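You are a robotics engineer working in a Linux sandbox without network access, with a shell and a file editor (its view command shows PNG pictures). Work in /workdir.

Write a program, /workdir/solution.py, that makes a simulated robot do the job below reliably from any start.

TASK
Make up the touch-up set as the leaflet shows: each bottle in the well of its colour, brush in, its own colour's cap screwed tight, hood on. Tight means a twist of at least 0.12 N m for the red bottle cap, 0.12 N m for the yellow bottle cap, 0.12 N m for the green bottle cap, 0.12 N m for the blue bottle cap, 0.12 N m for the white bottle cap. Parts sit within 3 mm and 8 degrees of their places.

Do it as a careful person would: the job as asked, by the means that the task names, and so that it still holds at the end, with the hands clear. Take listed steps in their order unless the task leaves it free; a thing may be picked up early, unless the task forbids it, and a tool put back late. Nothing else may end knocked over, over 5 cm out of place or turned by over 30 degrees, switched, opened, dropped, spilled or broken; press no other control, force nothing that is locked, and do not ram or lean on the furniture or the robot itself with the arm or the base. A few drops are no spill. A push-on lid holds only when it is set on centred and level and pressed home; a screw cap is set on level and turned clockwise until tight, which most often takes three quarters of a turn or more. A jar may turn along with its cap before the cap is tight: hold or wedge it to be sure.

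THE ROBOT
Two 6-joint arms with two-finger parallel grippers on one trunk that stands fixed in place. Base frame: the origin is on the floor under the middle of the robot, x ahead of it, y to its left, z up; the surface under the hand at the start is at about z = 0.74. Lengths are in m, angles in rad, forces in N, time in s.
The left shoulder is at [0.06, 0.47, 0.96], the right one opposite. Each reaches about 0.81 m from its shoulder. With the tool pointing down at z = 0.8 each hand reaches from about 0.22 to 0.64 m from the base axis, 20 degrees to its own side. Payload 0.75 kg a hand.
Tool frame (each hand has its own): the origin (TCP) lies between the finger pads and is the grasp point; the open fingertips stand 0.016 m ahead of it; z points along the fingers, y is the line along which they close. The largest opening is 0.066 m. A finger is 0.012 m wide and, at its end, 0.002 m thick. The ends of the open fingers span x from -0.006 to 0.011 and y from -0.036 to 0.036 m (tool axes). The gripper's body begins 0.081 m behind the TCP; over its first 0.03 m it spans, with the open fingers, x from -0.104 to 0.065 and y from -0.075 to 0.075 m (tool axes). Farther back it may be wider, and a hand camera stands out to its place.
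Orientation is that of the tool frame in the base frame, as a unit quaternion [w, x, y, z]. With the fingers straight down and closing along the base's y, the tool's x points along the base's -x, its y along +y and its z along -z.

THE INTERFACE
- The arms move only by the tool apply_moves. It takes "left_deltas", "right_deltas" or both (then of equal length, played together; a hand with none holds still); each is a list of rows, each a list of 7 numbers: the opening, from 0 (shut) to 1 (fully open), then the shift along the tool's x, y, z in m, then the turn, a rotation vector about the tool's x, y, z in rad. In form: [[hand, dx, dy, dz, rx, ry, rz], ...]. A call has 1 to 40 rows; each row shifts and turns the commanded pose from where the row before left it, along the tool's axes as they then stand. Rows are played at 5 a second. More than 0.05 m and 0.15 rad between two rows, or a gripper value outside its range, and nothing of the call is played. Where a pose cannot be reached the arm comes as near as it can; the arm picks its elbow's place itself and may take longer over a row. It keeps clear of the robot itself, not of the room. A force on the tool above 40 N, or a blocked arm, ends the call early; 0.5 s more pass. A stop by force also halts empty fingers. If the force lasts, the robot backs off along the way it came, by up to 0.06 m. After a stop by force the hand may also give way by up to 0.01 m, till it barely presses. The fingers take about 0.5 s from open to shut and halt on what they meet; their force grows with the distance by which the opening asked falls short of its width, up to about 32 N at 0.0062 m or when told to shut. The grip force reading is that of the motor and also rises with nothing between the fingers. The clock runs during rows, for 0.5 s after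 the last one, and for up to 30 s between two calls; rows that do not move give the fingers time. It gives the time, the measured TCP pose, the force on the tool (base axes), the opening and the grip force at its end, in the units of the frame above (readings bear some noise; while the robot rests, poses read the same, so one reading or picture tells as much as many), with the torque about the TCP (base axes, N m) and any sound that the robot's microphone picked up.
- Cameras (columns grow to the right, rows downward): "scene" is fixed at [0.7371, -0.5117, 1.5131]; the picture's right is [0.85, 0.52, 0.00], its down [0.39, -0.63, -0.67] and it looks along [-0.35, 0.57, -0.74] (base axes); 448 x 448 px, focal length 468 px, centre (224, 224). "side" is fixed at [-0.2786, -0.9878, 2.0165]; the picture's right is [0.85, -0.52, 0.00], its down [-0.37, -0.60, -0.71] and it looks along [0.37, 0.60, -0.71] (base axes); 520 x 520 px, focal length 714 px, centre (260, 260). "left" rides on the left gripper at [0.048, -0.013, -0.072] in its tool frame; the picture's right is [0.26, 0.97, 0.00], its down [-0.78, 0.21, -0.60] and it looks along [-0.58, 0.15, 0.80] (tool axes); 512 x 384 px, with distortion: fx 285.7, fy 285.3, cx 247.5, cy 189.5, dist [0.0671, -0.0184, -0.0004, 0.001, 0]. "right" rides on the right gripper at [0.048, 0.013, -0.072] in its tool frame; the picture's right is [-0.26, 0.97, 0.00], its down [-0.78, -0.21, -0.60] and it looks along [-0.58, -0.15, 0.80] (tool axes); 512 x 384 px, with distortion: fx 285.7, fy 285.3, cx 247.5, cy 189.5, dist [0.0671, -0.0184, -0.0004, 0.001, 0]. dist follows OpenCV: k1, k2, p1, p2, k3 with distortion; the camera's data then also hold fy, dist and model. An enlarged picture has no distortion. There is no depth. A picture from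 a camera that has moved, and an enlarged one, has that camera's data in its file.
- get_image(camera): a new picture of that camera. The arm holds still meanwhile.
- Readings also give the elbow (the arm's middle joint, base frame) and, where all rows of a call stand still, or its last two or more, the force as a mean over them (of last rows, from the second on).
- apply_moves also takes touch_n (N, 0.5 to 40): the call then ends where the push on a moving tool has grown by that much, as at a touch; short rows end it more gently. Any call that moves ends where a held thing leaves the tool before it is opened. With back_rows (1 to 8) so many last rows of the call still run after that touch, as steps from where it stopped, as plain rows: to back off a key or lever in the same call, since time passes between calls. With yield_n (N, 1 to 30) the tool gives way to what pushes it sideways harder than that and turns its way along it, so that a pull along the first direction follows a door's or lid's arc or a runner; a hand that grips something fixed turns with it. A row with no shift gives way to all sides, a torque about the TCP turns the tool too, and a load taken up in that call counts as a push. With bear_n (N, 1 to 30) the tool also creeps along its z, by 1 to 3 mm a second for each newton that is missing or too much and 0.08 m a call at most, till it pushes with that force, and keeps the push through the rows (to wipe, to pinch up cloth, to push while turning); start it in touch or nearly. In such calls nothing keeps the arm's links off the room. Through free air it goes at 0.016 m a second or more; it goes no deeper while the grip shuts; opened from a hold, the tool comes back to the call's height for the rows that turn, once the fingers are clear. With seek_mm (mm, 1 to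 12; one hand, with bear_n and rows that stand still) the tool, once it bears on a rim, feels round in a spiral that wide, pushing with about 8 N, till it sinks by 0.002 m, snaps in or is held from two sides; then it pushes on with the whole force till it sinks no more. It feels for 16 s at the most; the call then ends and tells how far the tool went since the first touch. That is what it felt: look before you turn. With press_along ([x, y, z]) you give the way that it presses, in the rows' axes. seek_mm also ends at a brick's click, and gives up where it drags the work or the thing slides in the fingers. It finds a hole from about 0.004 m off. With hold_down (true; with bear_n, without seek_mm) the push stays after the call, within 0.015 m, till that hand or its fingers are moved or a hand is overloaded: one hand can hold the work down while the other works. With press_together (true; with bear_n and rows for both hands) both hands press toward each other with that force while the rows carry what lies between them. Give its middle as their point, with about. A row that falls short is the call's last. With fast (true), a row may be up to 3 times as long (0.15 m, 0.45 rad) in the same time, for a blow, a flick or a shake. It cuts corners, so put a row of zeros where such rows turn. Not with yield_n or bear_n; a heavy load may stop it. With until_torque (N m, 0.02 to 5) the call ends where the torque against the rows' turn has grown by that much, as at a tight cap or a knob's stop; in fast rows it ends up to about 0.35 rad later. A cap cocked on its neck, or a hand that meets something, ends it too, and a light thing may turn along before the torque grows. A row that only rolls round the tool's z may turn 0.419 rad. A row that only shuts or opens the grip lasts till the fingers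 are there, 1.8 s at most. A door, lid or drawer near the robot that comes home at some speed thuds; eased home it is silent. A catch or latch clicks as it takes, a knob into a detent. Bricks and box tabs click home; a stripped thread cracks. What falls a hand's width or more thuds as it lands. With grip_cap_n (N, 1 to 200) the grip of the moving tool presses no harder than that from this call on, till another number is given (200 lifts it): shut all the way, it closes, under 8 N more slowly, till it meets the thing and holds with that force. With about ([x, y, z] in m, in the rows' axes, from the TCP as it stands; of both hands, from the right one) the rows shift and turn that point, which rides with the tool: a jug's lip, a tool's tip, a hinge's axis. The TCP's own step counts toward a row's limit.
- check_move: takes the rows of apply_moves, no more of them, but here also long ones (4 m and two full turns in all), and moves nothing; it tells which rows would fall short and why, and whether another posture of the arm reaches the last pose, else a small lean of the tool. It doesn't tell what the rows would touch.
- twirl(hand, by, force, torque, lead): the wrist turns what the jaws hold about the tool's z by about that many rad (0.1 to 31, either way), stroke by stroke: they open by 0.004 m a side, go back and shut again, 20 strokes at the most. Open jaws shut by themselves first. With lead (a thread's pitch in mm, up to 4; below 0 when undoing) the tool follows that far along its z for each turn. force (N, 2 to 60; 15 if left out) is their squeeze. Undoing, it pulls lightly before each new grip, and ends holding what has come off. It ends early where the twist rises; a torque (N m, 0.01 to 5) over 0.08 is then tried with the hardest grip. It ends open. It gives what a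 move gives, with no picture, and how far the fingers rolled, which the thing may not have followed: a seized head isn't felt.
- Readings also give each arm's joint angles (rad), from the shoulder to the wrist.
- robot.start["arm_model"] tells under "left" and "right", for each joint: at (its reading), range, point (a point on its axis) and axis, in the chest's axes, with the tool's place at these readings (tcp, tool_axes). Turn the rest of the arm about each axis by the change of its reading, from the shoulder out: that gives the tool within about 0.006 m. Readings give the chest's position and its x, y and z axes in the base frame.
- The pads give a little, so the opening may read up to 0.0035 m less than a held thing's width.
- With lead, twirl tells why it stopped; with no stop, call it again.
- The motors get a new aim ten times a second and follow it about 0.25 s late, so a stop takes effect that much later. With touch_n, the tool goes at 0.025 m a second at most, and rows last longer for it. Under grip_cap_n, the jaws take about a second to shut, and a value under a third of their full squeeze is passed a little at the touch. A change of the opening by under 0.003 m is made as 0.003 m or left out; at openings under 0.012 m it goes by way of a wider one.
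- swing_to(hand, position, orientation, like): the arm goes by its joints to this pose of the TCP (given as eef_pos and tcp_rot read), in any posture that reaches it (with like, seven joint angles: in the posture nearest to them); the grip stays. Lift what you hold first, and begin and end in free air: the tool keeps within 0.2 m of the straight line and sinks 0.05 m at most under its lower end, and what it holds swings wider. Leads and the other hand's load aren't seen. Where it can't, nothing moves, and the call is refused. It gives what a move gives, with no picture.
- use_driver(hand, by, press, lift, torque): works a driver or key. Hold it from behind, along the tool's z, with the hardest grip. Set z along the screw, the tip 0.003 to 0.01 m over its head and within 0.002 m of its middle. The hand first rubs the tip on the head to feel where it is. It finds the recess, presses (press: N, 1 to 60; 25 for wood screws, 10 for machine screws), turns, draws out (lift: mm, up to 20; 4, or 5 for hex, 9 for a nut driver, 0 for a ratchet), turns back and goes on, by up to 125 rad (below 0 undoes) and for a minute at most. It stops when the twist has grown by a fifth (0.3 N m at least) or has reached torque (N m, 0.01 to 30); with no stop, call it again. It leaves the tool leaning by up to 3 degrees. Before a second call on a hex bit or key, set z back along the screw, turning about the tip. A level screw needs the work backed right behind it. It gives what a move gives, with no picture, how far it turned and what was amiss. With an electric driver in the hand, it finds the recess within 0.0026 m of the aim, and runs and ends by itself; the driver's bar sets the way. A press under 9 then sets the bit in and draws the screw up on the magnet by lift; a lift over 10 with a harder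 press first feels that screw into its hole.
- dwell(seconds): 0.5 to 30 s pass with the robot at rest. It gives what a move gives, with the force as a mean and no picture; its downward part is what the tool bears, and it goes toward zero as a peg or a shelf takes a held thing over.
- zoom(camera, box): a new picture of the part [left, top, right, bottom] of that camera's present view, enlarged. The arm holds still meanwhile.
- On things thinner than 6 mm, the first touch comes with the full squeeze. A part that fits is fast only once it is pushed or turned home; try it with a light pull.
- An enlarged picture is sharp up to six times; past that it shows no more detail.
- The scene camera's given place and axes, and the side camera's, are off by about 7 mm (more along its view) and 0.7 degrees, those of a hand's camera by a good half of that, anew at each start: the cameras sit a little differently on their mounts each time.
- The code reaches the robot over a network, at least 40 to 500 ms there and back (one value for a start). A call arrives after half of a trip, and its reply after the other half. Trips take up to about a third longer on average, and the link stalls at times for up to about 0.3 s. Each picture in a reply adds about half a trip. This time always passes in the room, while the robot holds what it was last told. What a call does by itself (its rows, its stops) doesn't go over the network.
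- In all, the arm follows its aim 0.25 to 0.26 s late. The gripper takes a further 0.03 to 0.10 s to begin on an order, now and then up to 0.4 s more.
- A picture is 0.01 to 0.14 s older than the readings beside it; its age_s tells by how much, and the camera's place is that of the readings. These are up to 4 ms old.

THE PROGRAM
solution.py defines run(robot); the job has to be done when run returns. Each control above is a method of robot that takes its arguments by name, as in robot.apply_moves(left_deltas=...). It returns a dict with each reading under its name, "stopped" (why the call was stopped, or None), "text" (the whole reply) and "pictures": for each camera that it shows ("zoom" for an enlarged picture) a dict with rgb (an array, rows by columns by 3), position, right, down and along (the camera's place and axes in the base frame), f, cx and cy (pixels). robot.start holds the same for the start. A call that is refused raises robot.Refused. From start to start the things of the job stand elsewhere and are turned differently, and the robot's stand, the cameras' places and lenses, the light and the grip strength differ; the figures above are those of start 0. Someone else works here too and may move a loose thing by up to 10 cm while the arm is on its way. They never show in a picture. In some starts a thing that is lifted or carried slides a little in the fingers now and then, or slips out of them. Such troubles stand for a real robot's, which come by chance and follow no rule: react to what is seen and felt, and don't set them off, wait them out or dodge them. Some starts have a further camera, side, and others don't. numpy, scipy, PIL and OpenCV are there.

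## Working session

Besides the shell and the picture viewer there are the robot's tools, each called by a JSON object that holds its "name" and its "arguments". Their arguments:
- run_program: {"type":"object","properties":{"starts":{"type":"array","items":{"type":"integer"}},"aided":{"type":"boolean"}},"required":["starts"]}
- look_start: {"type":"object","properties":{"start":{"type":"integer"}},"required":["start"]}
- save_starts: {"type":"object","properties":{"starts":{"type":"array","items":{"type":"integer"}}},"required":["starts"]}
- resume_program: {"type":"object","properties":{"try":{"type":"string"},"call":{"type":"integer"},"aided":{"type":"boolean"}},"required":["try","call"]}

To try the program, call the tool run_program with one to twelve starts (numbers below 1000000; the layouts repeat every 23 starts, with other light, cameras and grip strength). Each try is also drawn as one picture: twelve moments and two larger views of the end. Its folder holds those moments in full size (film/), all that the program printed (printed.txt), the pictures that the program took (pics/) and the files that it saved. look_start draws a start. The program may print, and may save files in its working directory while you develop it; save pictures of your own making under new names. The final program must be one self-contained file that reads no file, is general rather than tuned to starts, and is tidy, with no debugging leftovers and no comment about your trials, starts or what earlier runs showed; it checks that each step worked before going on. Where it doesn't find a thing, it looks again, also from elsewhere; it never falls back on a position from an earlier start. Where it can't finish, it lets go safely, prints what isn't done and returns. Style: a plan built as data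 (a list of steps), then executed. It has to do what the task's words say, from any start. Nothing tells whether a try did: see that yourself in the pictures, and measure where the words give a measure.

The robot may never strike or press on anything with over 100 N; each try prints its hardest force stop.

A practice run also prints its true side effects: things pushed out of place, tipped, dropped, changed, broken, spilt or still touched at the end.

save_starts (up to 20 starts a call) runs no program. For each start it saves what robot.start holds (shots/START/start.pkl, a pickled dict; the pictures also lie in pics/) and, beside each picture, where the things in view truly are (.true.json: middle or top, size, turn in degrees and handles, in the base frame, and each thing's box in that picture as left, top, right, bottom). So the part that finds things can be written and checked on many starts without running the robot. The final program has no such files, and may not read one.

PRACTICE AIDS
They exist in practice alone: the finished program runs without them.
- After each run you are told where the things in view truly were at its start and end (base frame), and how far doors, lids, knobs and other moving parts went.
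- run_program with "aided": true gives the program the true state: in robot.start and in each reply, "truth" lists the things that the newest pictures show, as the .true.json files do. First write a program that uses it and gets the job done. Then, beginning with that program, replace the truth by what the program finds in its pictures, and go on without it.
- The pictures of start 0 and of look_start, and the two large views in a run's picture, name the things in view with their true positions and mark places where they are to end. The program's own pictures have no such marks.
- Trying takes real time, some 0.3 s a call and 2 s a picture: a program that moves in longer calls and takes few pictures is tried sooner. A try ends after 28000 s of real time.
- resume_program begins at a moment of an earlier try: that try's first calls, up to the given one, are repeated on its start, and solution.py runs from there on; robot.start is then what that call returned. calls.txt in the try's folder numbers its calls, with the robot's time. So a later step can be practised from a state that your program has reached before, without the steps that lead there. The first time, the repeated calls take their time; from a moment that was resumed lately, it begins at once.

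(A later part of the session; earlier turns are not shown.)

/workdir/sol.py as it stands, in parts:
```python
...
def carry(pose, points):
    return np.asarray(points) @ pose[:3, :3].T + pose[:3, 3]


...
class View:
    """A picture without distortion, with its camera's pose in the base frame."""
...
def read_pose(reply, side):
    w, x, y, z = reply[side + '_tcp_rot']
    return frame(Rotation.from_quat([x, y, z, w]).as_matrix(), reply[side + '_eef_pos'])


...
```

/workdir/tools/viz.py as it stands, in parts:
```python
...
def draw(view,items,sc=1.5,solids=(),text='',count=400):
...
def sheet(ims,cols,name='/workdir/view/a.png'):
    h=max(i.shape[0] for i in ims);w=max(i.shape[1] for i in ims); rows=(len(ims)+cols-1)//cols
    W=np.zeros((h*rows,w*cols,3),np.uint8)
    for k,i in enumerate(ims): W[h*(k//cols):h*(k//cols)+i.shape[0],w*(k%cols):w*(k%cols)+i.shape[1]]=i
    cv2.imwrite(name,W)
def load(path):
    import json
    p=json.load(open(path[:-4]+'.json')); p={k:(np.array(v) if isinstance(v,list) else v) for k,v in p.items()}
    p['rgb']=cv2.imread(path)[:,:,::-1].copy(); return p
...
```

```bash
cd /workdir && cat src/30_vision.py src/40_arm.py
```

```text
# ---------------------------------------------------------------- pictures

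class View:
    """A picture without distortion, with its camera's pose in the base frame."""

    def __init__(self, picture):
        self.rgb = cv2.GaussianBlur(picture['rgb'].astype(np.float32), (0, 0), 0.7)
        self.height, self.width = self.rgb.shape[:2]
        self.f, self.centre = picture['f'], np.array([picture['cx'], picture['cy']]) - 0.5
        u, _, vt = np.linalg.svd(np.c_[picture['right'], picture['down'], picture['along']])
        self.told = frame(u @ vt, picture['position'])
        self.pose = self.told
        self.screens = []

    @property
    def eye(self):
        return self.pose[:3, 3]

    def project(self, points):
        local = carry(inv(self.pose), points)
        depth = local[..., 2]
        return self.centre + self.f * local[..., :2] / np.maximum(depth, 1e-3)[..., None], depth

    def ray(self, pixel):
        flat = (np.asarray(pixel, float) - self.centre) / self.f
        return np.concatenate([flat, np.ones(flat.shape[:-1] + (1,))], -1) @ self.pose[:3, :3].T

    def on_level(self, pixel, z):
        ray = self.ray(pixel)
        return self.eye + ray * ((z - self.eye[2]) / np.minimum(ray[..., 2], -1e-3))[..., None]

    def inside(self, pixels, margin=0):
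        return ((pixels >= margin) & (pixels <= np.array([self.width, self.height]) - 1 - margin)).all(-1)

    def sample(self, pixels):
        grid = np.asarray(pixels, np.float32).reshape(-1, np.shape(pixels)[-2], 2)
        values = cv2.remap(self.rgb, grid, None, cv2.INTER_LINEAR, borderMode=cv2.BORDER_REPLICATE)
        return values.reshape(np.shape(pixels)[:-1] + (3,))

    def sees(self, points, solids=(), grow=0.001):
        """Whether each point is in the picture, with none of the (piece, pose) solids before it."""
        pixels, depth = self.project(points)
        seen = self.inside(pixels, 2) & (depth > 0.02)
        for piece, pose in itertools.chain(solids, self.screens):
            if piece.planes is None or not seen.any():
                continue
            back = inv(pose)
            local, eye = carry(back, points[seen]), carry(back, self.eye)
            way = local - eye
            along = np.clip(way @ (piece.middle - eye) / (way * way).sum(1), 0, 1)
            if np.linalg.norm(eye + along[:, None] * way - piece.middle, axis=1).min() < piece.radius + grow:
                seen[seen] = ~piece.hides(local, eye, grow)
        return seen


def tones(rgb):
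    """Brightness, red over green and green over blue, as logarithms."""
    log = np.log(rgb + 12)
    return np.stack([np.log(rgb.mean(-1) + 12), log[..., 0] - log[..., 1], log[..., 1] - log[..., 2]], -1)


# The way in `tones` by which a piece differs from what lies round it.
LOOKS = {'red': (0, 1, 0), 'green': (0, -1, 0), 'blue': (0, -0.3, -0.8), 'yellow': (0.2, 0, 1),
         'white': (1.2, -0.3, -1.2), 'pale': (1, 0, 0), 'bright': (0.8, 0, 0), 'dark': (-1, 0, 0), 'edge': (0, 0, 0)}


def outline(shape, pose, view, solids=(), count=160):
    """Points on the visible rims of a shape's pieces: base-frame places, outward normals in the picture, looks."""
    eye = carry(inv(pose), view.eye)
    rims = []
    for piece in shape:
        if piece.look is None or piece.facing is not None and piece.facing @ unit(eye - piece.middle) < 0.15:
            continue
        pixels, depth = view.project(carry(pose, piece.points))
        if depth.min() < 0.005:
            continue
        loop = cv2.convexHull(pixels.astype(np.float32), returnPoints=False)[:, 0]
        steps = np.roll(pixels[loop], -1, 0) - pixels[loop]
        rims.append((piece, loop, steps, np.linalg.norm(steps, axis=1) + 1e-9))
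    spacing = np.clip(sum(rim[3].sum() for rim in rims) / count, 2.5, 14)
    found = [(np.zeros((0, 3)), np.zeros((0, 2)), np.zeros((0, 3)))]
    for piece, loop, steps, sizes in rims:
        ends = np.cumsum(sizes)
        marks = np.arange(spacing / 2, ends[-1], spacing)
        k = np.searchsorted(ends, marks)
        part = (1 - (ends[k] - marks) / sizes[k])[:, None]
        points = piece.points[loop[k]] * (1 - part) + piece.points[np.roll(loop, -1)[k]] * part
        keep = np.ones(len(points), bool)
        for other in shape:
            if other is not piece and other.planes is not None and piece.facing is None:
                keep &= ~other.hides(points, eye, 0.1 * MM)
            elif other.planes is not None and other is not piece:
                keep &= ~other.hides(points, eye, -0.2 * MM)
        normals = np.c_[steps[k, 1], -steps[k, 0]] / sizes[k, None]
        found.append((carry(pose, points[keep]), normals[keep], np.tile(LOOKS[piece.look], (keep.sum(), 1))))
    points, normals, looks = (np.concatenate(column) for column in zip(*found))
    seen = view.sees(points, solids)
    return points[seen], normals[seen], looks[seen]


def edge_profiles(view, pixels, normals, looks, reach):
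    """For each rim point, how much like the wanted edge the picture is at each pixel along its normal (0 to 1),
    and where exactly that edge lies."""
    offsets = np.arange(-reach - 3, reach + 4)
    line = pixels[:, None] + offsets[:, None] * normals[:, None]
    across = normals[:, None, ::-1] * (1.2, -1.2)
    rgb = (view.sample(line - across) + view.sample(line) + view.sample(line + across)) / 3
    slope = np.linalg.norm(rgb[:, 2:] - rgb[:, :-2], axis=-1)
    before, here, after = slope[:, 1:-3], slope[:, 2:-2], slope[:, 3:-1]
    tone = tones(rgb)
    step = (tone[:, :-6] + tone[:, 1:-5] - tone[:, 5:-1] - tone[:, 6:]) / 2
    wanted = np.where(looks.any(1)[:, None], np.einsum('nok,nk->no', step, looks), np.linalg.norm(step, axis=-1))
    strength = np.clip(wanted / 0.22, 0, 1) * 0.75 + 0.25 * np.clip(np.linalg.norm(step, axis=-1) / 0.3, 0, 1)
    strength *= (here >= before) & (here > after) & view.inside(line[:, 3:-3], 2)
    strength *= here / (here + 8) * np.sqrt(here / (here.max(1, keepdims=True) + 1e-6)) ** 0.5
    exact = offsets[3:-3] + np.clip(0.5 * (before - after) / np.minimum(before - 2 * here + after, -1e-6), -0.5, 0.5)
    return strength, exact


def rim_motion(view, points, normals, about):
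    """Pixels by which each rim point moves along its normal for a nudge of the shape about a point."""
    local = carry(inv(view.pose), points)
    depth = local[:, 2:]
    pull = view.f / depth * np.c_[normals, -(normals * local[:, :2]).sum(1, keepdims=True) / depth]
    pull = pull @ view.pose[:3, :3].T
    return np.c_[pull, np.cross(points - about, pull)]


@dataclass
class Fit:
    pose: np.ndarray
    support: float = 0.0                    # share of the visible rim that lies on edges
    count: int = 0                          # visible rim points
    spread: np.ndarray = None               # covariance of a nudge of the pose


def spread_of(shifts, turns, axes=np.eye(3)):
    """Covariance of a nudge from its standard deviations in mm and degrees along the given axes."""
    sizes = np.r_[np.broadcast_to(shifts, 3) * MM, np.broadcast_to(turns, 3) * DEG]
    root = np.kron(np.eye(2), axes) * np.maximum(sizes, 1e-6)
    return root @ root.T


def search(shape, pose, views, spread, solids, dice):
    """The pose within the spread whose rim lies best on edges, by ever narrower random trials."""
    root = np.linalg.cholesky(spread)
    motions, profiles = [], []
    rims = [(view, *outline(shape, pose, view, solids, 110)) for view in views]
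    rims = [(view, points, normals, looks, rim_motion(view, points, normals, pose[:3, 3]) @ root)
            for view, points, normals, looks in rims if len(points)]
    if not rims:
        return pose
    reach = int(np.clip(2.6 * max(np.linalg.norm(rim[4], axis=1).max() for rim in rims), 4, 90))
    for view, points, normals, looks, motion in rims:
        profiles.append(edge_profiles(view, view.project(points)[0], normals, looks, reach)[0])
        motions.append(motion)
    motion, profile = np.concatenate(motions).astype(np.float32), np.concatenate(profiles).astype(np.float32)
    profile = np.pad(profile, ((0, 0), (1, 1)))
    rows = np.arange(len(profile)) * profile.shape[1]
    stiffness = motion.T @ motion / len(motion)
    trials = dice.normal(size=(1500, 6)) * 1.2
    trials[0] = 0
    blur = max(reach / 9, 1.5)
    while True:
        soft = profile.copy()
        for k in range(1, int(2 * blur) + 1):
            fade = np.float32(np.exp(-0.5 * (k / blur) ** 2))
            soft[:, k:] = np.maximum(soft[:, k:], profile[:, :-k] * fade)
            soft[:, :-k] = np.maximum(soft[:, :-k], profile[:, k:] * fade)
        soft[:, [0, -1]] = 0
        where = np.clip(trials.astype(np.float32) @ motion.T + (reach + 1.5), 0, 2 * reach + 2).astype(np.int32)
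        score = soft.ravel()[where + rows].mean(1) - 0.004 * (trials ** 2).sum(1)
        best = trials[np.argsort(-score)[:25]]
        if blur < 1.2:
            return nudged(pose, root @ best[0])
        jitter = np.linalg.cholesky(np.linalg.inv(np.eye(6) * 4 + stiffness * 3 / blur ** 2))
        trials = np.vstack([best, np.repeat(best, 24, 0) + dice.normal(size=(600, 6)) @ jitter.T])
        blur /= 1.6


def fit_shape(shape, guess, views, spread, solids=(), start=None, seek=True):
    """Lay a shape's rim on the edges in the views, near a guess with the given spread."""
    pose = guess if start is None else start
    dice = np.random.default_rng(0)
    if seek:
        pose = search(shape, pose, views, spread, solids, dice)
    prior = np.linalg.inv(spread)
    fit = Fit(pose, spread=spread)
    for width in (2.5, 1.6, 1.0, 0.8):
        motions, strengths, places = [], [], []
        for view in views:
            points, normals, looks = outline(shape, pose, view, solids)
            if len(points):
                strength, exact = edge_profiles(view, view.project(points)[0], normals, looks, 6)
                motions.append(rim_motion(view, points, normals, pose[:3, 3]))
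                strengths.append(strength)
                places.append(exact)
        if sum(map(len, motions)) < 8:
            return Fit(pose, spread=spread)
        motion, strength, exact = map(np.concatenate, (motions, strengths, places))
        delta, owed, rows = np.zeros(6), gap(pose, guess), np.arange(len(motion))
        for _ in range(4):
            miss = exact - (motion @ delta)[:, None]
            weights = strength / (1 + (miss / width) ** 2) ** 2
            pick = weights.argmax(1)
            weight, place = weights[rows, pick], exact[rows, pick]
            trust = weight / max(width, 1.0) ** 2 * min(1, 25 / len(motion))
            firmness = (motion.T * trust) @ motion + prior
            delta = np.linalg.solve(firmness, (motion.T * trust) @ place + prior @ owed)
        pose = nudged(pose, delta)
        on_edge = strength * (abs(exact - (motion @ delta)[:, None]) < 1.5)
        fit = Fit(pose, float(np.clip(on_edge.max(1) / 0.5, 0, 1).mean()), len(motion), np.linalg.inv(firmness))
    return fit
# ---------------------------------------------------------------- the arm's joints

SIDES = {'left': 1, 'right': -1}
UPPER_ARM, FOREARM, HAND = np.array([0.06, 0, 0.3]), 0.3, 0.2
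LOWEST = np.array([-3.05, -1.81, 0.20, -3.05, -1.83, -3.05])
HIGHEST = np.array([3.05, 1.22, 3.10, 3.05, 2.19, 3.05])


def links(shoulder, q):
    """Each joint's axis and a point on it, and the tool's pose. Both arms count their angles as the right one does."""
    rot, at, axes, points = np.eye(3), shoulder, [], []
    for angle, axis, reach in zip(q, (Z, Y, Y, Z, Y, Z), (0 * Z, UPPER_ARM, FOREARM * Z, 0 * Z, HAND * Z, 0 * Z)):
        axes.append(rot @ axis)
        points.append(at)
        rot = rot @ turn(axis * angle)
        at = at + rot @ reach
    return np.array(axes), np.array(points), frame(rot, at)


def joints_for(shoulder, poses, near=None):
    """Joint angles for one tool pose or many, elbow up; not a number where out of reach.
    Of the two ways to hold the wrist it takes the one nearer to `near`, else the unflipped one."""
    poses = np.asarray(poses)
    wrist = poses[..., :3, 3] - HAND * poses[..., :3, 2] - shoulder
    out, far, upper = np.hypot(wrist[..., 0], wrist[..., 1]), np.linalg.norm(wrist, axis=-1), length(UPPER_ARM)
    crook = np.arctan2(UPPER_ARM[0], UPPER_ARM[2])
    with np.errstate(invalid='ignore'):
        bend = np.arccos((far ** 2 - upper ** 2 - FOREARM ** 2) / (2 * upper * FOREARM))
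    waist = np.arctan2(wrist[..., 1], wrist[..., 0])
    lift = np.arctan2(out, wrist[..., 2]) - np.arctan2(FOREARM * np.sin(bend), upper + FOREARM * np.cos(bend)) - crook
    pitch, zero = lift + bend + crook, np.zeros_like(waist)
    cw, sw, cp, sp = np.cos(waist), np.sin(waist), np.cos(pitch), np.sin(pitch)
    back = np.stack([np.stack([cw * cp, sw * cp, -sp], -1), np.stack([-sw, cw, zero], -1),
                     np.stack([cw * sp, sw * sp, cp], -1)], -2)
    m = back @ poses[..., :3, :3]
    q = np.stack([waist, lift, bend + crook, np.arctan2(m[..., 1, 2], m[..., 0, 2]),
                  np.arccos(np.clip(m[..., 2, 2], -1, 1)), np.arctan2(m[..., 2, 1], -m[..., 2, 0])], -1)
    if near is None:
        return q
    flipped = wrap(q * (1, 1, 1, 1, -1, 1) + (0, 0, 0, np.pi, 0, np.pi))
    return np.where((abs(flipped - near).sum(-1) < abs(q - near).sum(-1))[..., None], flipped, q)


def read_pose(reply, side):
    w, x, y, z = reply[side + '_tcp_rot']
    return frame(Rotation.from_quat([x, y, z, w]).as_matrix(), reply[side + '_eef_pos'])


def read_joints(reply, side):
    mirror = -SIDES[side]
    return np.array(reply[side + '_joint angles'])[[0, 1, 3, 4, 5, 6]] * (mirror, 1, 1, mirror, 1, mirror)
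```

```bash
cd /workdir && cat tools/truth.py tools/dev.py tools/viz.py tools/dims.py tools/build.sh tools/mont.py; cat /tmp/c2.py
```

```text
import json,sys
def truth(s):
    best=None
    out={}
    for c in ['scene','left','right','side']:
        try: d=json.load(open(f'/workdir/shots/{s}/pics/000_{c}.true.json'))
        except FileNotFoundError: continue
        for t in d['things']:
            out[(t['name'],tuple(t['centre']))]=t
    return list(out.values())
if __name__=='__main__':
    for s in range(int(sys.argv[1]),int(sys.argv[2])):
        print('start',s)
        for t in sorted(truth(s),key=lambda t:t['name'][-4:]+t['name']):
            print('  ',t['name'].ljust(24),t['centre'],t['size'],t['yaw'],t['tilt'],t['foot_top_z'], {k:v for k,v in t.items() if k not in('name','centre','size','yaw','tilt','foot_top_z','box')})
import numpy as np, time, os, sys, pickle, cv2
from scipy.spatial.transform import Rotation as Rot
np.set_printoptions(precision=4,suppress=True,linewidth=200)
def R(q): return Rot.from_quat([q[1],q[2],q[3],q[0]]).as_matrix()
def Q(M):
    q=Rot.from_matrix(M).as_quat(); return [float(q[3]),float(q[0]),float(q[1]),float(q[2])]
DOWN=np.diag([-1.,1,-1])
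def rz(a): return Rot.from_euler('z',a,degrees=True).as_matrix()
def ry(a): return Rot.from_euler('y',a,degrees=True).as_matrix()
def rx(a): return Rot.from_euler('x',a,degrees=True).as_matrix()
def proj(p,P):
    d=np.asarray(P,float)-p['position']
    z=d@p['along']
    return np.stack([p['cx']+p['f']*(d@p['right'])/z,p['cy']+p['f']*(d@p['down'])/z],-1),z
def zoomat(robot,cam,P,size):
    full=robot.get_image(camera=cam)['pictures'][cam]
    (u,v),z=proj(full,P)
    H,W=full['rgb'].shape[:2]
    h=min(H,full['f']*size/z); w=h*W/H
    l=np.clip(u-w/2,0,W-w); t=np.clip(v-h/2,0,H-h)
    return robot.zoom(camera=cam,box=[int(l),int(t),int(l+w),int(t+h)])['pictures']['zoom']
def viewpose(P,az,pitch,dist,hand):
    """tool pose whose camera sees P at ~ 18 deg above the optical axis"""
    M=rz(az)@ry(-pitch)@DOWN
    s=1 if hand=='right' else -1
    c=np.array([0.048,0.013*s,-0.072])
    d=np.array([-0.30,-0.08*s,0.95])
    return np.asarray(P)-M@(c+d*dist),M
import sys; sys.path.insert(0,'/workdir')
import numpy as np, cv2, sol
np.set_printoptions(precision=4,suppress=True,linewidth=200)
def draw(view,items,sc=1.5,solids=(),text='',count=400):
    im=cv2.resize(np.clip(view.rgb,0,255).astype(np.uint8)[:,:,::-1].copy(),None,fx=sc,fy=sc,interpolation=cv2.INTER_CUBIC)
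    for it in items:
        shape,pose=it[:2]; col=it[2] if len(it)>2 else (255,0,255)
        P,N,L=sol.outline(shape,pose,view,solids,count)
        if not len(P): continue
        for u,n in zip(view.project(P)[0],N):
            t=np.array([n[1],-n[0]])
            a,b=[tuple((((u+s*t+.5)*sc-.5)*16).astype(int)) for s in(-.6,.6)]
            cv2.line(im,a,b,col,1,cv2.LINE_AA,4)
    if text: cv2.putText(im,text,(3,14),0,.45,(0,0,0),3); cv2.putText(im,text,(3,14),0,.45,(0,255,255),1)
    return im
def sheet(ims,cols,name='/workdir/view/a.png'):
    h=max(i.shape[0] for i in ims);w=max(i.shape[1] for i in ims); rows=(len(ims)+cols-1)//cols
    W=np.zeros((h*rows,w*cols,3),np.uint8)
    for k,i in enumerate(ims): W[h*(k//cols):h*(k//cols)+i.shape[0],w*(k%cols):w*(k%cols)+i.shape[1]]=i
    cv2.imwrite(name,W)
def load(path):
    import json
    p=json.load(open(path[:-4]+'.json')); p={k:(np.array(v) if isinstance(v,list) else v) for k,v in p.items()}
    p['rgb']=cv2.imread(path)[:,:,::-1].copy(); return p
def tpose(t):
    from scipy.spatial.transform import Rotation as R
    return sol.frame(R.from_euler('ZX',[t['yaw'],t['tilt']],degrees=True).as_matrix(),t['centre'])
from viz import *; from sol import *
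def score(sh,pose,v,sig):
    P,N,L=outline(sh,pose,v,(),300); s,e=edge_profiles(v,v.project(P)[0],N,L,10)
    return (s*np.exp(-.5*(e/sig)**2)).max(1).mean()
def optimise(build,par,free,cases,steps=(0.8,0.4,0.2,0.1),spread=spread_of(3,3)):
    """cases: [view,pose,arg]"""
    def total(par,sig,keep=False):
        t=0
        for c in cases:
            sh=build(par,c[2]); f=fit_shape(sh,c[1],[c[0]],spread,seek=keep); t+=score(sh,f.pose,c[0],sig)
            if keep: c[1]=f.pose
        return t/len(cases)
    for st in steps:
        sig=max(st*5,1.0)
        for rep in range(2):
            best=total(par,sig,True)
            for k in free:
                for d in(st,-st):
                    ok=False
                    while True:
                        q=dict(par); q[k]+=d; s=total(q,sig)
                        if s<=best: break
                        best,par,ok=s,q,True
                    if ok: break
        print(st,round(best,3),{k:round(v,2) for k,v in par.items()})
    return par
#!/bin/bash
# build.sh            -> solution.py = final program
# build.sh exp.py     -> solution.py = program + experiment (redefines run)
cd /workdir
python3 - "$@" <<'P'
import glob,sys
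s='\n\n'.join(open(f).read().rstrip('\n')+'\n' for f in sorted(glob.glob('src/*.py')))
open('sol.py','w').write(s)
for a in sys.argv[1:]: s+='\n\n'+open(a).read()
open('solution.py','w').write(s)
P
python3 -m py_compile solution.py
#!/usr/bin/env python3
"""mont.py out cols scale files..."""
import sys
from PIL import Image, ImageDraw
out,cols,scale=sys.argv[1],int(sys.argv[2]),float(sys.argv[3])
ims=[Image.open(f).convert('RGB') for f in sys.argv[4:]]
ims=[i.resize((int(i.width*scale),int(i.height*scale)),Image.LANCZOS) for i in ims]
w=max(i.width for i in ims);h=max(i.height for i in ims)
rows=(len(ims)+cols-1)//cols
W=Image.new('RGB',(w*cols,h*rows))
for k,i in enumerate(ims):
    d=ImageDraw.Draw(i); d.text((2,2),sys.argv[4+k].split('/')[-1][:-4],fill=(255,0,255))
    W.paste(i,(w*(k%cols),h*(k//cols)))
W.save(out)
import sys,time; sys.path.insert(0,'/workdir/tools')
from viz import *; from sol import *; import pickle
res=pickle.load(open('/tmp/cal.pkl','rb'))
def torques(sh,q):
    ax,pt,T=links(sh,q)
    coms=[(pt[1]*.3+pt[2]*.7,0.8,1),(pt[2]*.45+pt[3]*.55,0.75,2),(carry(T,[-0.012,0,-0.12]),0.85,5)]
    return np.array([sum(m*9.81*np.cross(c-pt[j],-Z)@ax[j] for c,m,l in coms if j<=l) for j in range(6)])
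def lin(sh,r,M,x,feat):
    F=feat(r); d=(F*x[12:].reshape(-1,6)).sum(0)
    ax,pt,T=links(sh,r['qq']+d); cam=T@M@nudged(np.eye(4),x[:6])
    seen=cam@inv(r['true'])@r['Tt']; o=seen[:3,3]
    e=gap(seen,nudged(r['Tt'],x[6:12]))
    Jq=np.c_[np.cross(ax,o-pt),ax].T; A=cam[:3,:3].T
    Jm=np.c_[np.r_[A.T,np.zeros((3,3))],np.c_[np.cross(A,o-cam[:3,3]),A].T]
    return e,np.c_[Jm,-np.eye(6),np.hstack([Jq*f for f in F])]
modes={'off':lambda r:np.array([np.ones(6)]),'comp':lambda r:np.array([np.ones(6),r['tau']]),'play':lambda r:np.array([np.ones(6),r['tau'],np.tanh(r['tau']/0.02)]),
 'dir':lambda r:np.array([np.ones(6),r['tau'],np.tanh(r['tau']/0.02),r['dir']])}
for s,rows in res.items():
  for hand in SIDES:
    R=[r for r in rows if r['hand']==hand]; sh=np.array([0.06,0.47*SIDES[hand],0.96])
    st=pickle.load(open(f'/workdir/shots/{s}/start.pkl','rb'))
    M=inv(read_pose(st,hand))@View(st['pictures'][hand]).told
    prev=None
    for r in R:
        r['qq']=joints_for(sh,r['told']@inv(M),r['q']); r['qc']=joints_for(sh,r['cmd'],r['q'])
        if not np.isfinite(r['qq']).all() or abs(r['qq']-r['q']).max()>.02: r['qq']=r['q']
        r['tau']=torques(sh,r['qq'])
        r['dir']=np.zeros(6) if prev is None else np.tanh((r['qq']-prev)/0.01); prev=r['qq']
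    G=[r for r in R if r['sup']>0.72]
    W=[np.linalg.cholesky(np.linalg.inv(r['spread']+spread_of(.3,.1))).T for r in G]
    for name,feat in modes.items():
        n=len(feat(G[0])); sig=np.r_[[.004]*3,[.008]*3,[.01]*3,[.001]*3,[.04]*6,[.03]*6*(n-1)]; x=np.zeros(len(sig))
        for it in range(8):
            L=[lin(sh,r,M,x,feat) for r in G]; H=np.diag(sig**-2.); b=-x/sig**2
            for (e,J),w in zip(L,W):
                k=1/(1+(w@e)@(w@e)/(12 if it>2 else 1000)); A=w@J; H+=k*A.T@A; b+=k*A.T@(w@e)
            x+=np.linalg.solve(H,b)
        e=np.array([l[0] for l in L]); 
        print(s,hand,len(G),name.ljust(4),'med mm',np.median(abs(e[:,:3]),0).round(5)/MM,'deg',(np.median(abs(e[:,3:]),0)/DEG).round(2),'p90',np.percentile(np.linalg.norm(e[:,:3],axis=1),90).round(4)/MM)
    print('   mount',(x[:3]/MM).round(1),(x[3:6]/DEG).round(2),'tray',(x[6:9]/MM).round(1),'off',(x[12:18]/DEG).round(2))
    print('   comp',(x[18:24]/DEG).round(2),'play',(x[24:30]/DEG).round(2),'dir',(x[30:36]/DEG).round(2))
pickle.dump(res,open('/tmp/cal2.pkl','wb'))
```

```bash
cd /workdir && ls runs runs/009_start18 runs/009_start18/pics | head -60 && python3 tools/mont.py view/a.png 2 1.5 start0/pics/000_scene.png start0/pics/000_side.png start0/pics/000_left.png start0/pics/000_right.png
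```

```text
runs:
003_start3
004_start11
005_start11
006_start10
006_start3
007_start3
008_start16
008_start18
008_start3
009_start18

runs/009_start18:
calls.txt
film
film.png
pics
printed.txt
shots.pkl
solution.py

runs/009_start18/pics:
000_left.json
000_left.png
000_right.json
000_right.png
000_scene.json
000_scene.png
000_side.json
000_side.png
008_left.json
008_left.png
009_zoom.json
009_zoom.png
010_left.json
010_left.png
011_zoom.json
011_zoom.png
012_scene.json
012_scene.png
013_zoom.json
013_zoom.png
017_left.json
017_left.png
018_zoom.json
018_zoom.png
019_left.json
019_left.png
021_zoom.json
021_zoom.png
022_scene.json
022_scene.png
023_zoom.json
023_zoom.png
028_left.json
028_left.png
029_zoom.json
029_zoom.png
030_left.json
030_left.png
```

View /workdir/view/a.png

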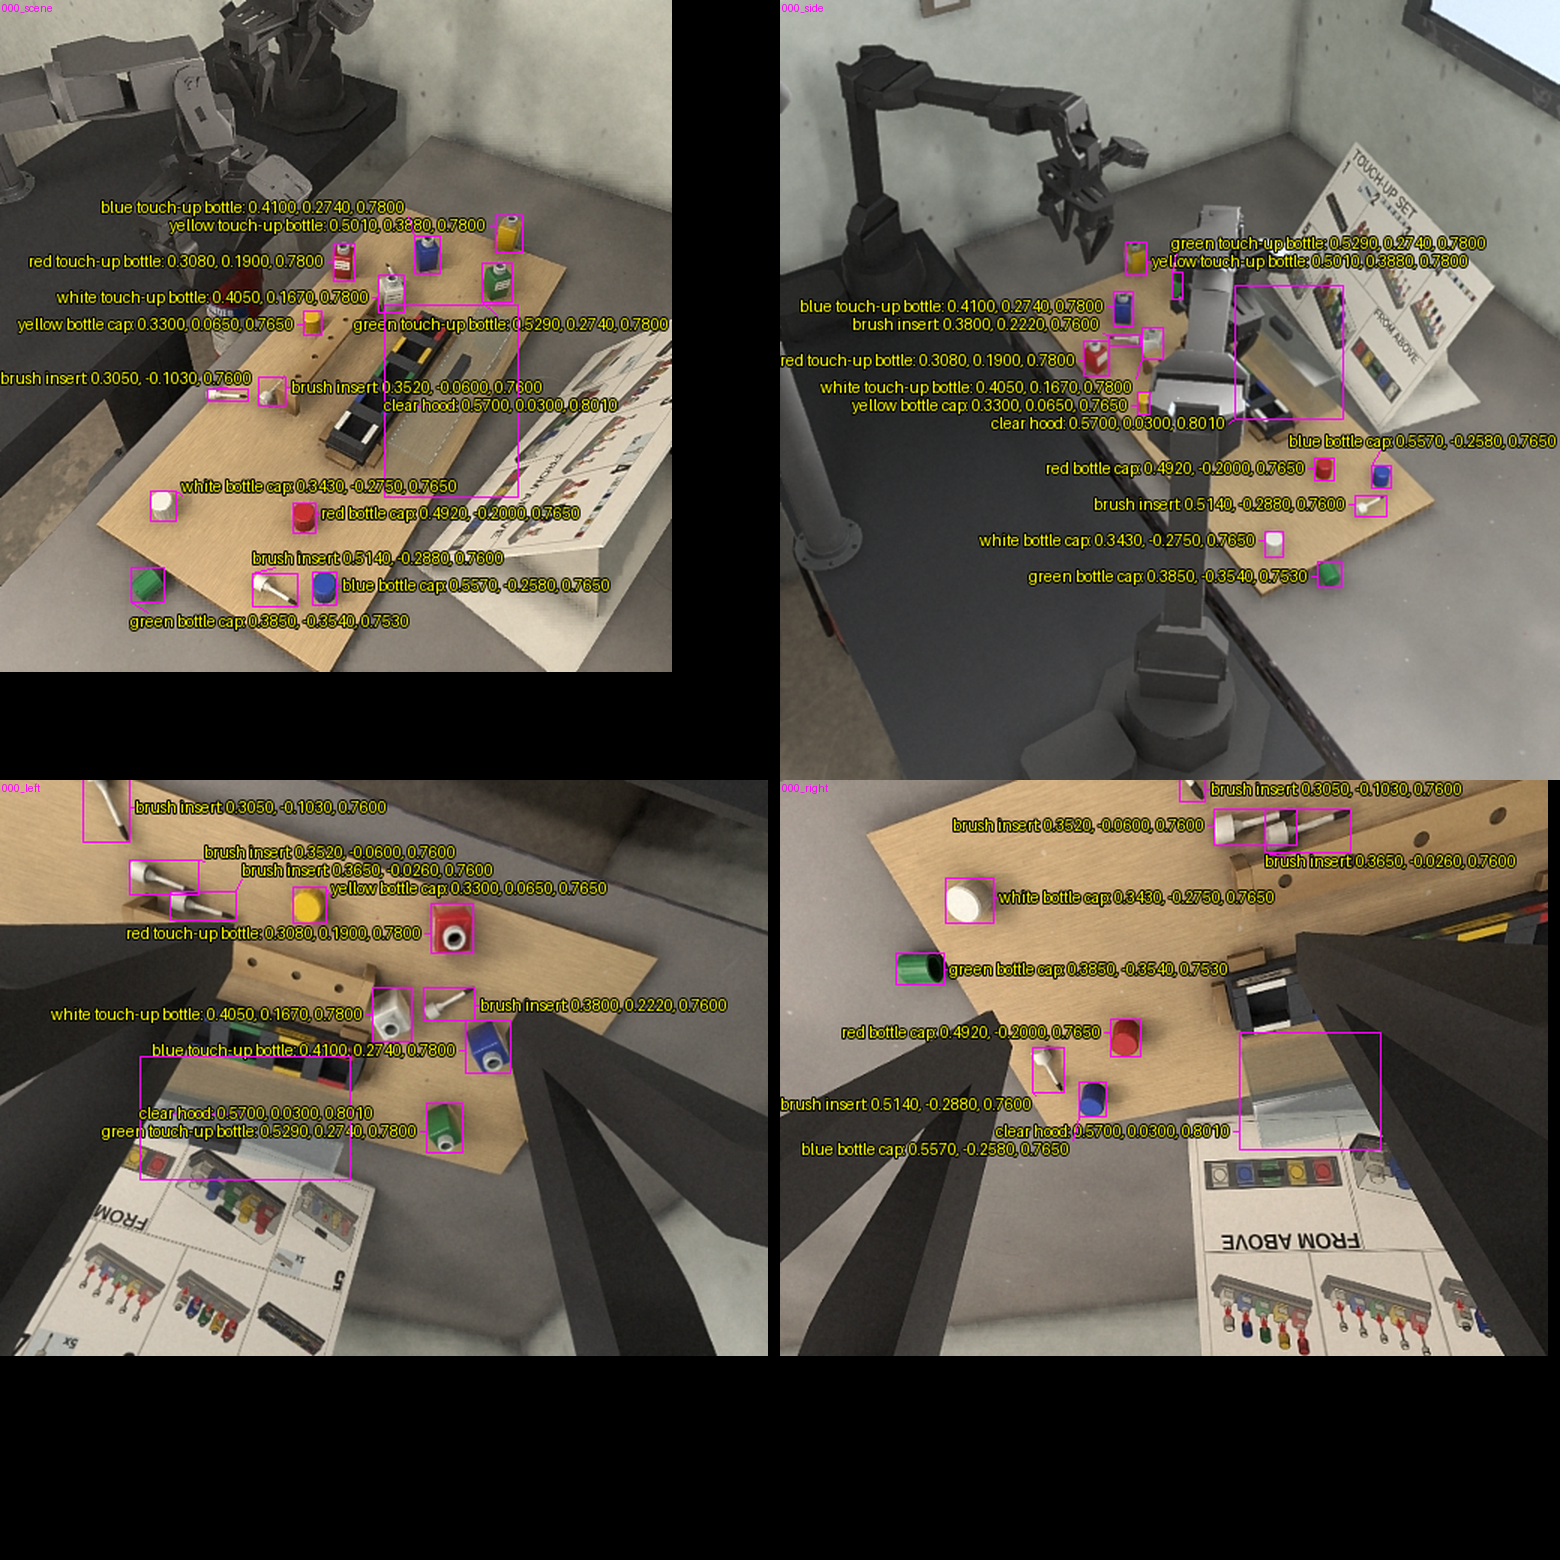

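```bash
cd /workdir && cat > /tmp/f0.py <<'E'
import sys; sys.path.insert(0,'/workdir/tools')
from viz import *; from sol import *; import pickle
st,sh=pickle.load(open('runs/008_start3/shots.pkl','rb'))
ims=[]
for kind,hand,r,pic,cmd in sh:
    if kind=='fingers':
        print(hand,r[hand+'_finger_gap'],pic['f'],pic['cx'],pic['cy'],r[hand+'_eef_pos'],r[hand+'_tcp_rot'],pic['position'],pic['along'],r[hand+'_joint angles'])
        im=(255*(pic['rgb']/255.)**0.6).astype(np.uint8)[:,:,::-1]
        ims.append(im)
sheet(ims[:12],3)
print(len(ims))
E
python3 /tmp/f0.py; python3 tools/truth.py 6 7; python3 tools/truth.py 22 23 | grep hood
```

```text
start 6
   blue bottle cap          [0.431, 0.042, 0.765] [0.026, 0.026, 0.027] -24.0 0 [0.752, 0.779] {}
   green bottle cap         [0.617, -0.146, 0.765] [0.026, 0.026, 0.027] 144.0 0 [0.752, 0.779] {}
   red bottle cap           [0.478, -0.184, 0.765] [0.026, 0.026, 0.027] 8.0 0 [0.752, 0.779] {}
   white bottle cap         [0.566, -0.326, 0.765] [0.026, 0.026, 0.027] -45.0 0 [0.752, 0.779] {}
   yellow bottle cap        [0.427, -0.117, 0.765] [0.026, 0.026, 0.027] 47.0 0 [0.752, 0.779] {}
   clear hood               [0.67, 0.03, 0.801] [0.26, 0.056, 0.099] -90.0 0 [0.752, 0.851] {}
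   brush insert             [0.486, -0.116, 0.76] [0.016, 0.016, 0.054] -98.0 90 [0.752, 0.768] {}
   brush insert             [0.367, 0.268, 0.767] [0.016, 0.016, 0.054] -128.0 180 [0.74, 0.794] {}
   brush insert             [0.5, 0.153, 0.76] [0.016, 0.016, 0.054] 73.0 90 [0.752, 0.768] {}
   brush insert             [0.521, -0.301, 0.76] [0.016, 0.016, 0.054] 32.0 90 [0.752, 0.768] {}
   brush insert             [0.602, -0.213, 0.76] [0.016, 0.016, 0.054] -35.0 90 [0.752, 0.768] {}
   blue touch-up bottle     [0.421, 0.369, 0.78] [0.03, 0.03, 0.057] -21.0 0 [0.752, 0.809] {}
   green touch-up bottle    [0.642, 0.308, 0.78] [0.03, 0.03, 0.057] -4.0 0 [0.752, 0.809] {}
   red touch-up bottle      [0.482, 0.292, 0.78] [0.03, 0.03, 0.057] 69.0 0 [0.752, 0.809] {}
   white touch-up bottle    [0.577, 0.371, 0.78] [0.03, 0.03, 0.057] -84.0 0 [0.752, 0.809] {}
   yellow touch-up bottle   [0.688, 0.23, 0.78] [0.03, 0.03, 0.057] 163.0 0 [0.752, 0.809] {}
   clear hood               [0.67, 0.08, 0.801] [0.26, 0.056, 0.099] -90.0 0 [0.752, 0.851] {}Traceback (most recent call last):
  File "/tmp/f0.py", line 5, in <module>
    for kind,hand,r,pic,cmd in sh:
        ^^^^^^^^^^^^^^^^^^^
ValueError: not enough values to unpack (expected 5, got 4)
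```

View /workdir/view/a.png

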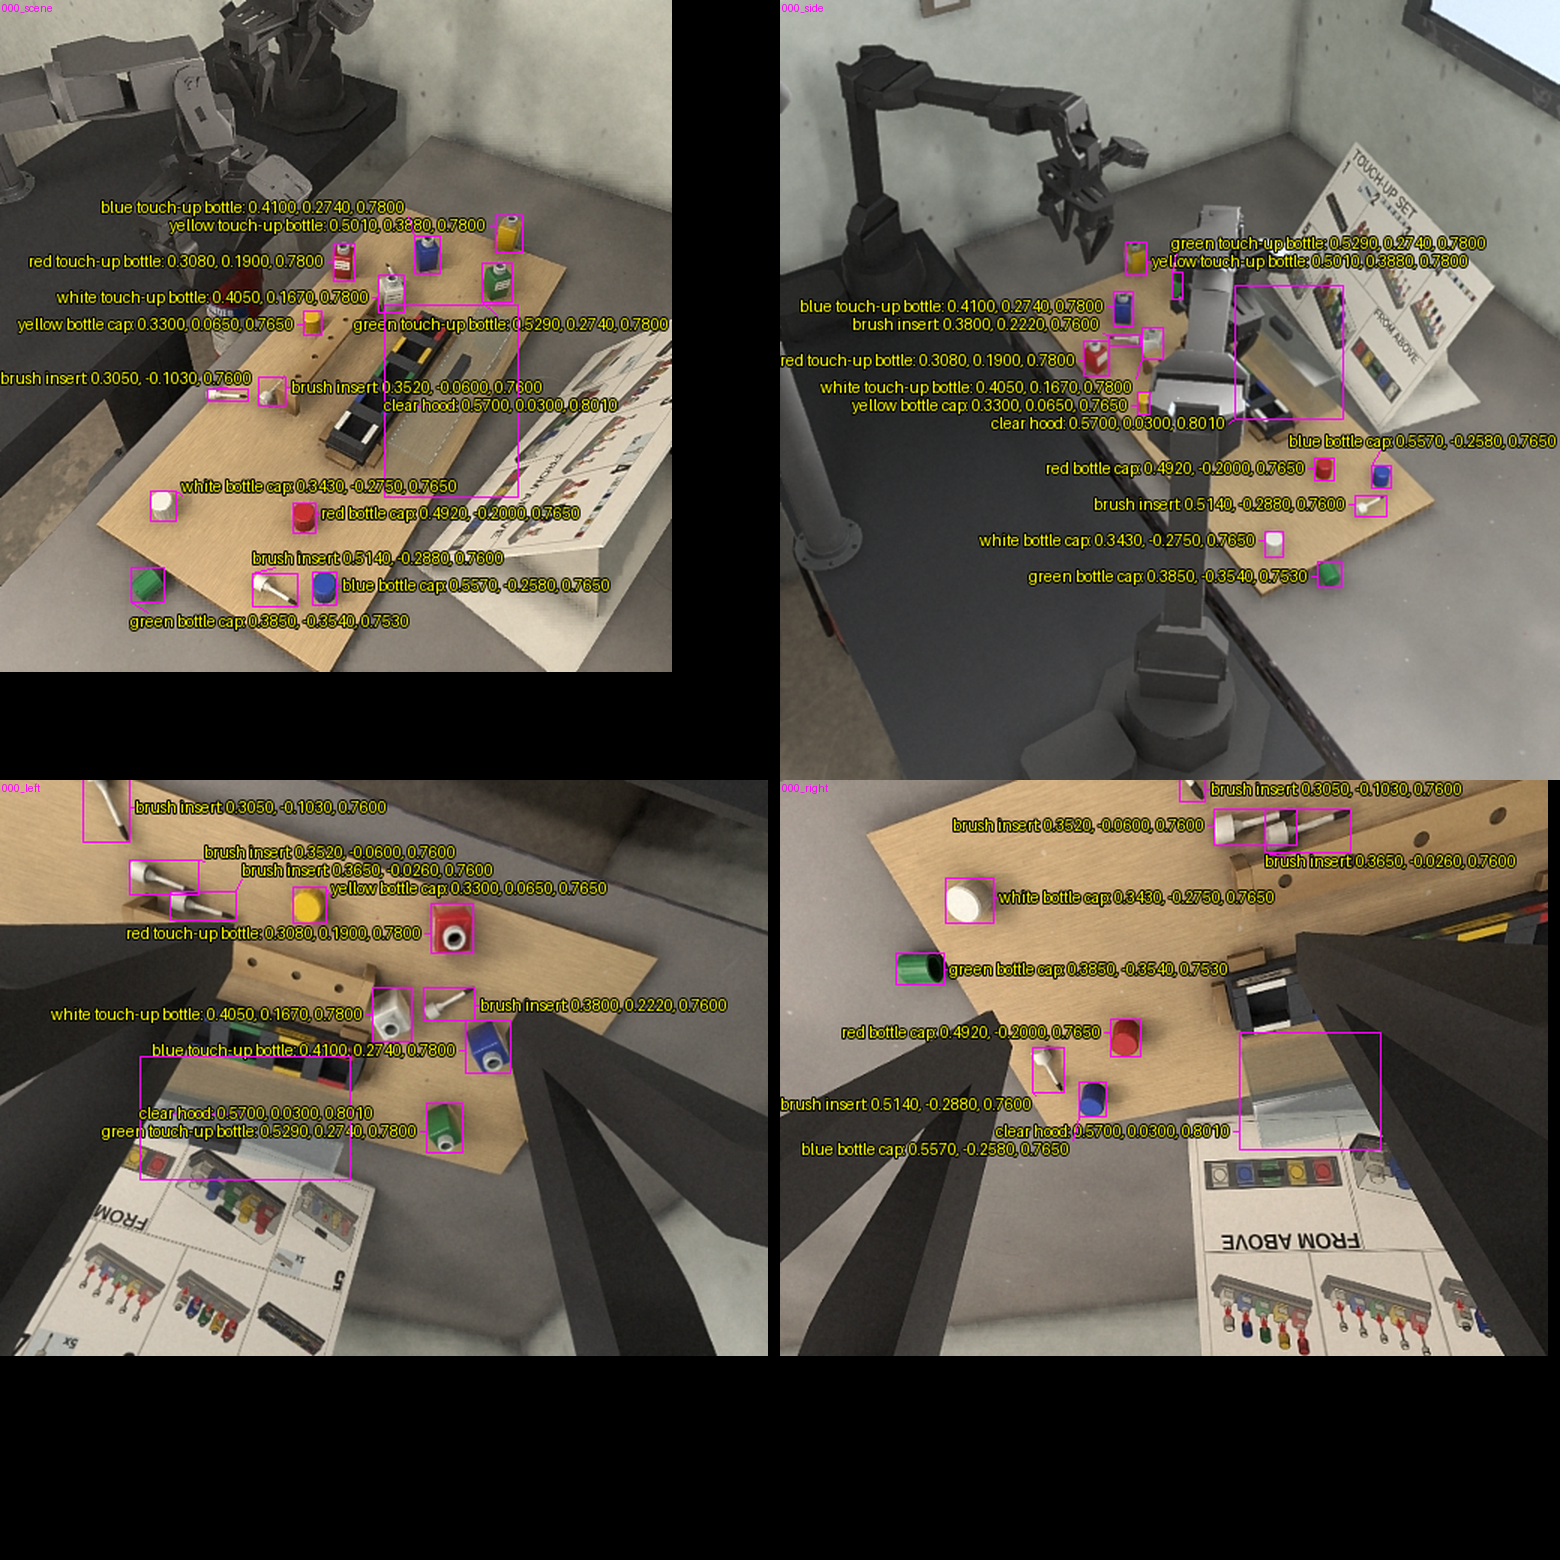

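```bash
cd /workdir && sed -i 's/for kind,hand,r,pic,cmd in sh:/for kind,hand,r,pic,*cmd in sh:/' /tmp/f0.py && python3 /tmp/f0.py
```

```text
left 0.0 292.6 251.9 189.4 [0.2512, 0.4191, 1.0163] [-0.01, 0.0, 1.0, 0.002] [0.2043 0.4051 1.0903] [ 0.5603  0.1548 -0.8137] [0.258, -0.517, 0.0, 2.201, 0.002, 1.477, 0.257]
left 0.02 292.6 251.9 189.4 [0.2507, 0.4193, 1.0166] [-0.009, 0.0, 1.0, 0.002] [0.204  0.4052 1.0904] [ 0.5617  0.1546 -0.8128] [0.258, -0.518, 0.0, 2.203, 0.002, 1.477, 0.257]
left 0.04 292.6 251.9 189.4 [0.2507, 0.4201, 1.0164] [-0.009, 0.0, 1.0, 0.003] [0.204  0.406  1.0902] [ 0.5619  0.1566 -0.8122] [0.257, -0.52, 0.0, 2.204, 0.0, 1.477, 0.255]
left 0.066 292.6 251.9 189.4 [0.2506, 0.4203, 1.0163] [-0.01, 0.0, 1.0, 0.002] [0.2039 0.4063 1.0902] [ 0.5614  0.155  -0.8129] [0.253, -0.52, 0.0, 2.204, 0.002, 1.477, 0.251]
right 0.0 292.6 251.9 189.4 [0.2504, -0.4193, 1.0162] [-0.009, 0.0, 1.0, -0.002] [ 0.2043 -0.4058  1.0886] [ 0.5631 -0.1551 -0.8117] [0.258, -0.52, 0.0, 2.204, 0.002, 1.475, 0.257]
right 0.02 292.6 251.9 189.4 [0.2502, -0.4192, 1.016] [-0.009, -0.001, 1.0, -0.002] [ 0.2041 -0.4057  1.0885] [ 0.5632 -0.1548 -0.8117] [0.258, -0.52, 0.0, 2.206, 0.002, 1.475, 0.257]
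right 0.04 292.6 251.9 189.4 [0.2501, -0.4191, 1.016] [-0.009, -0.001, 1.0, -0.002] [ 0.204  -0.4056  1.0885] [ 0.5633 -0.1543 -0.8117] [0.26, -0.52, 0.0, 2.206, 0.002, 1.475, 0.257]
right 0.066 292.6 251.9 189.4 [0.25, -0.4192, 1.0159] [-0.009, -0.001, 1.0, -0.002] [ 0.2039 -0.4057  1.0884] [ 0.5634 -0.1544 -0.8116] [0.26, -0.522, 0.0, 2.206, 0.002, 1.475, 0.257]
8
```

View /workdir/view/a.png

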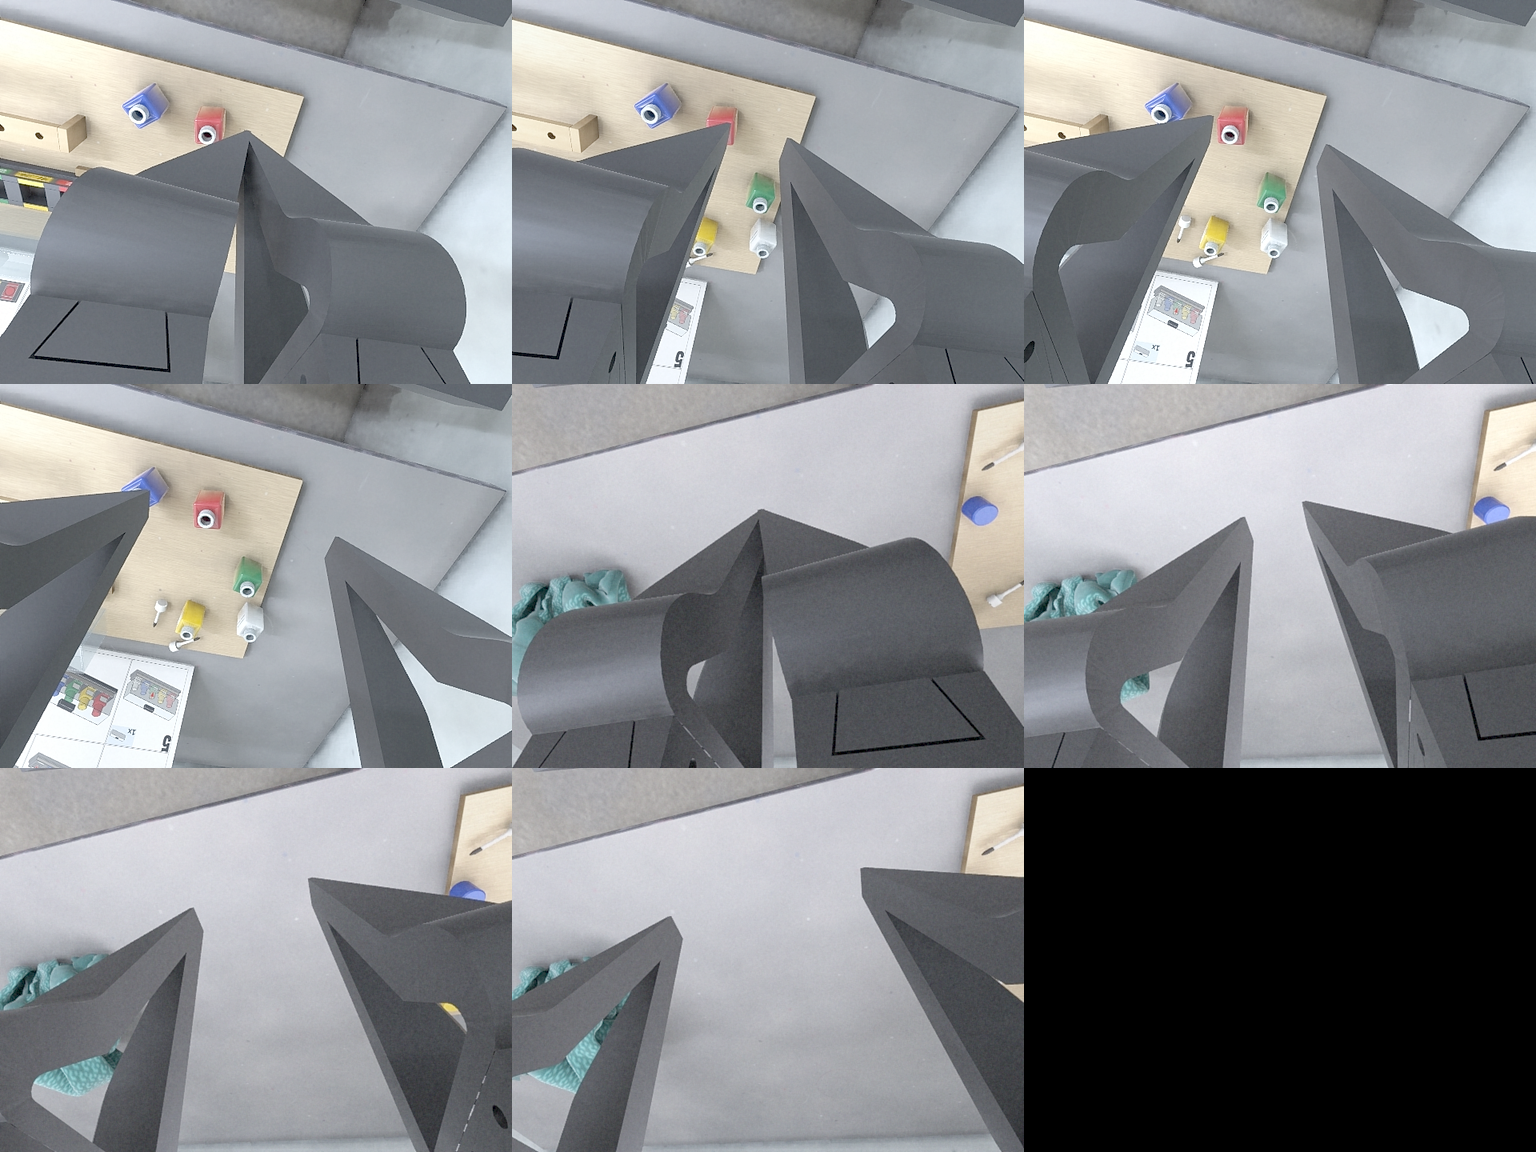

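```bash
cd /workdir && cat > /tmp/f1.py <<'E'
import sys; sys.path.insert(0,'/workdir/tools')
from viz import *; from sol import *; import pickle
st,sh=pickle.load(open('runs/009_start18/shots.pkl','rb'))
ims=[]
for r,wide,close,sc in sh:
    for pic in (wide,close):
        v=View(pic); v.rgb=255*(v.rgb/255.)**0.6
        T=read_pose(r,'right'); print(r['right_finger_gap'],carry(inv(T),v.eye).round(3),v.f)
        ims.append(draw(v,[],1))
sheet(ims[:9],3)
E
python3 /tmp/f1.py
```

```text
0.0661 [ 0.048  0.385 -0.069] 588.5
0.0661 [ 0.048  0.385 -0.069] 1338.8
0.0661 [-0.384  0.051 -0.07 ] 585.5
0.0661 [-0.384  0.051 -0.07 ] 1338.8
0.0198 [ 0.384 -0.047 -0.07 ] 585.5
0.0198 [ 0.384 -0.047 -0.07 ] 1338.8
0.0 [-0.237  0.306 -0.069] 582.6
0.0 [-0.237  0.306 -0.069] 1338.8
0.0201 [-0.234 -0.309 -0.07 ] 585.8
0.0201 [-0.234 -0.309 -0.07 ] 1338.8
```

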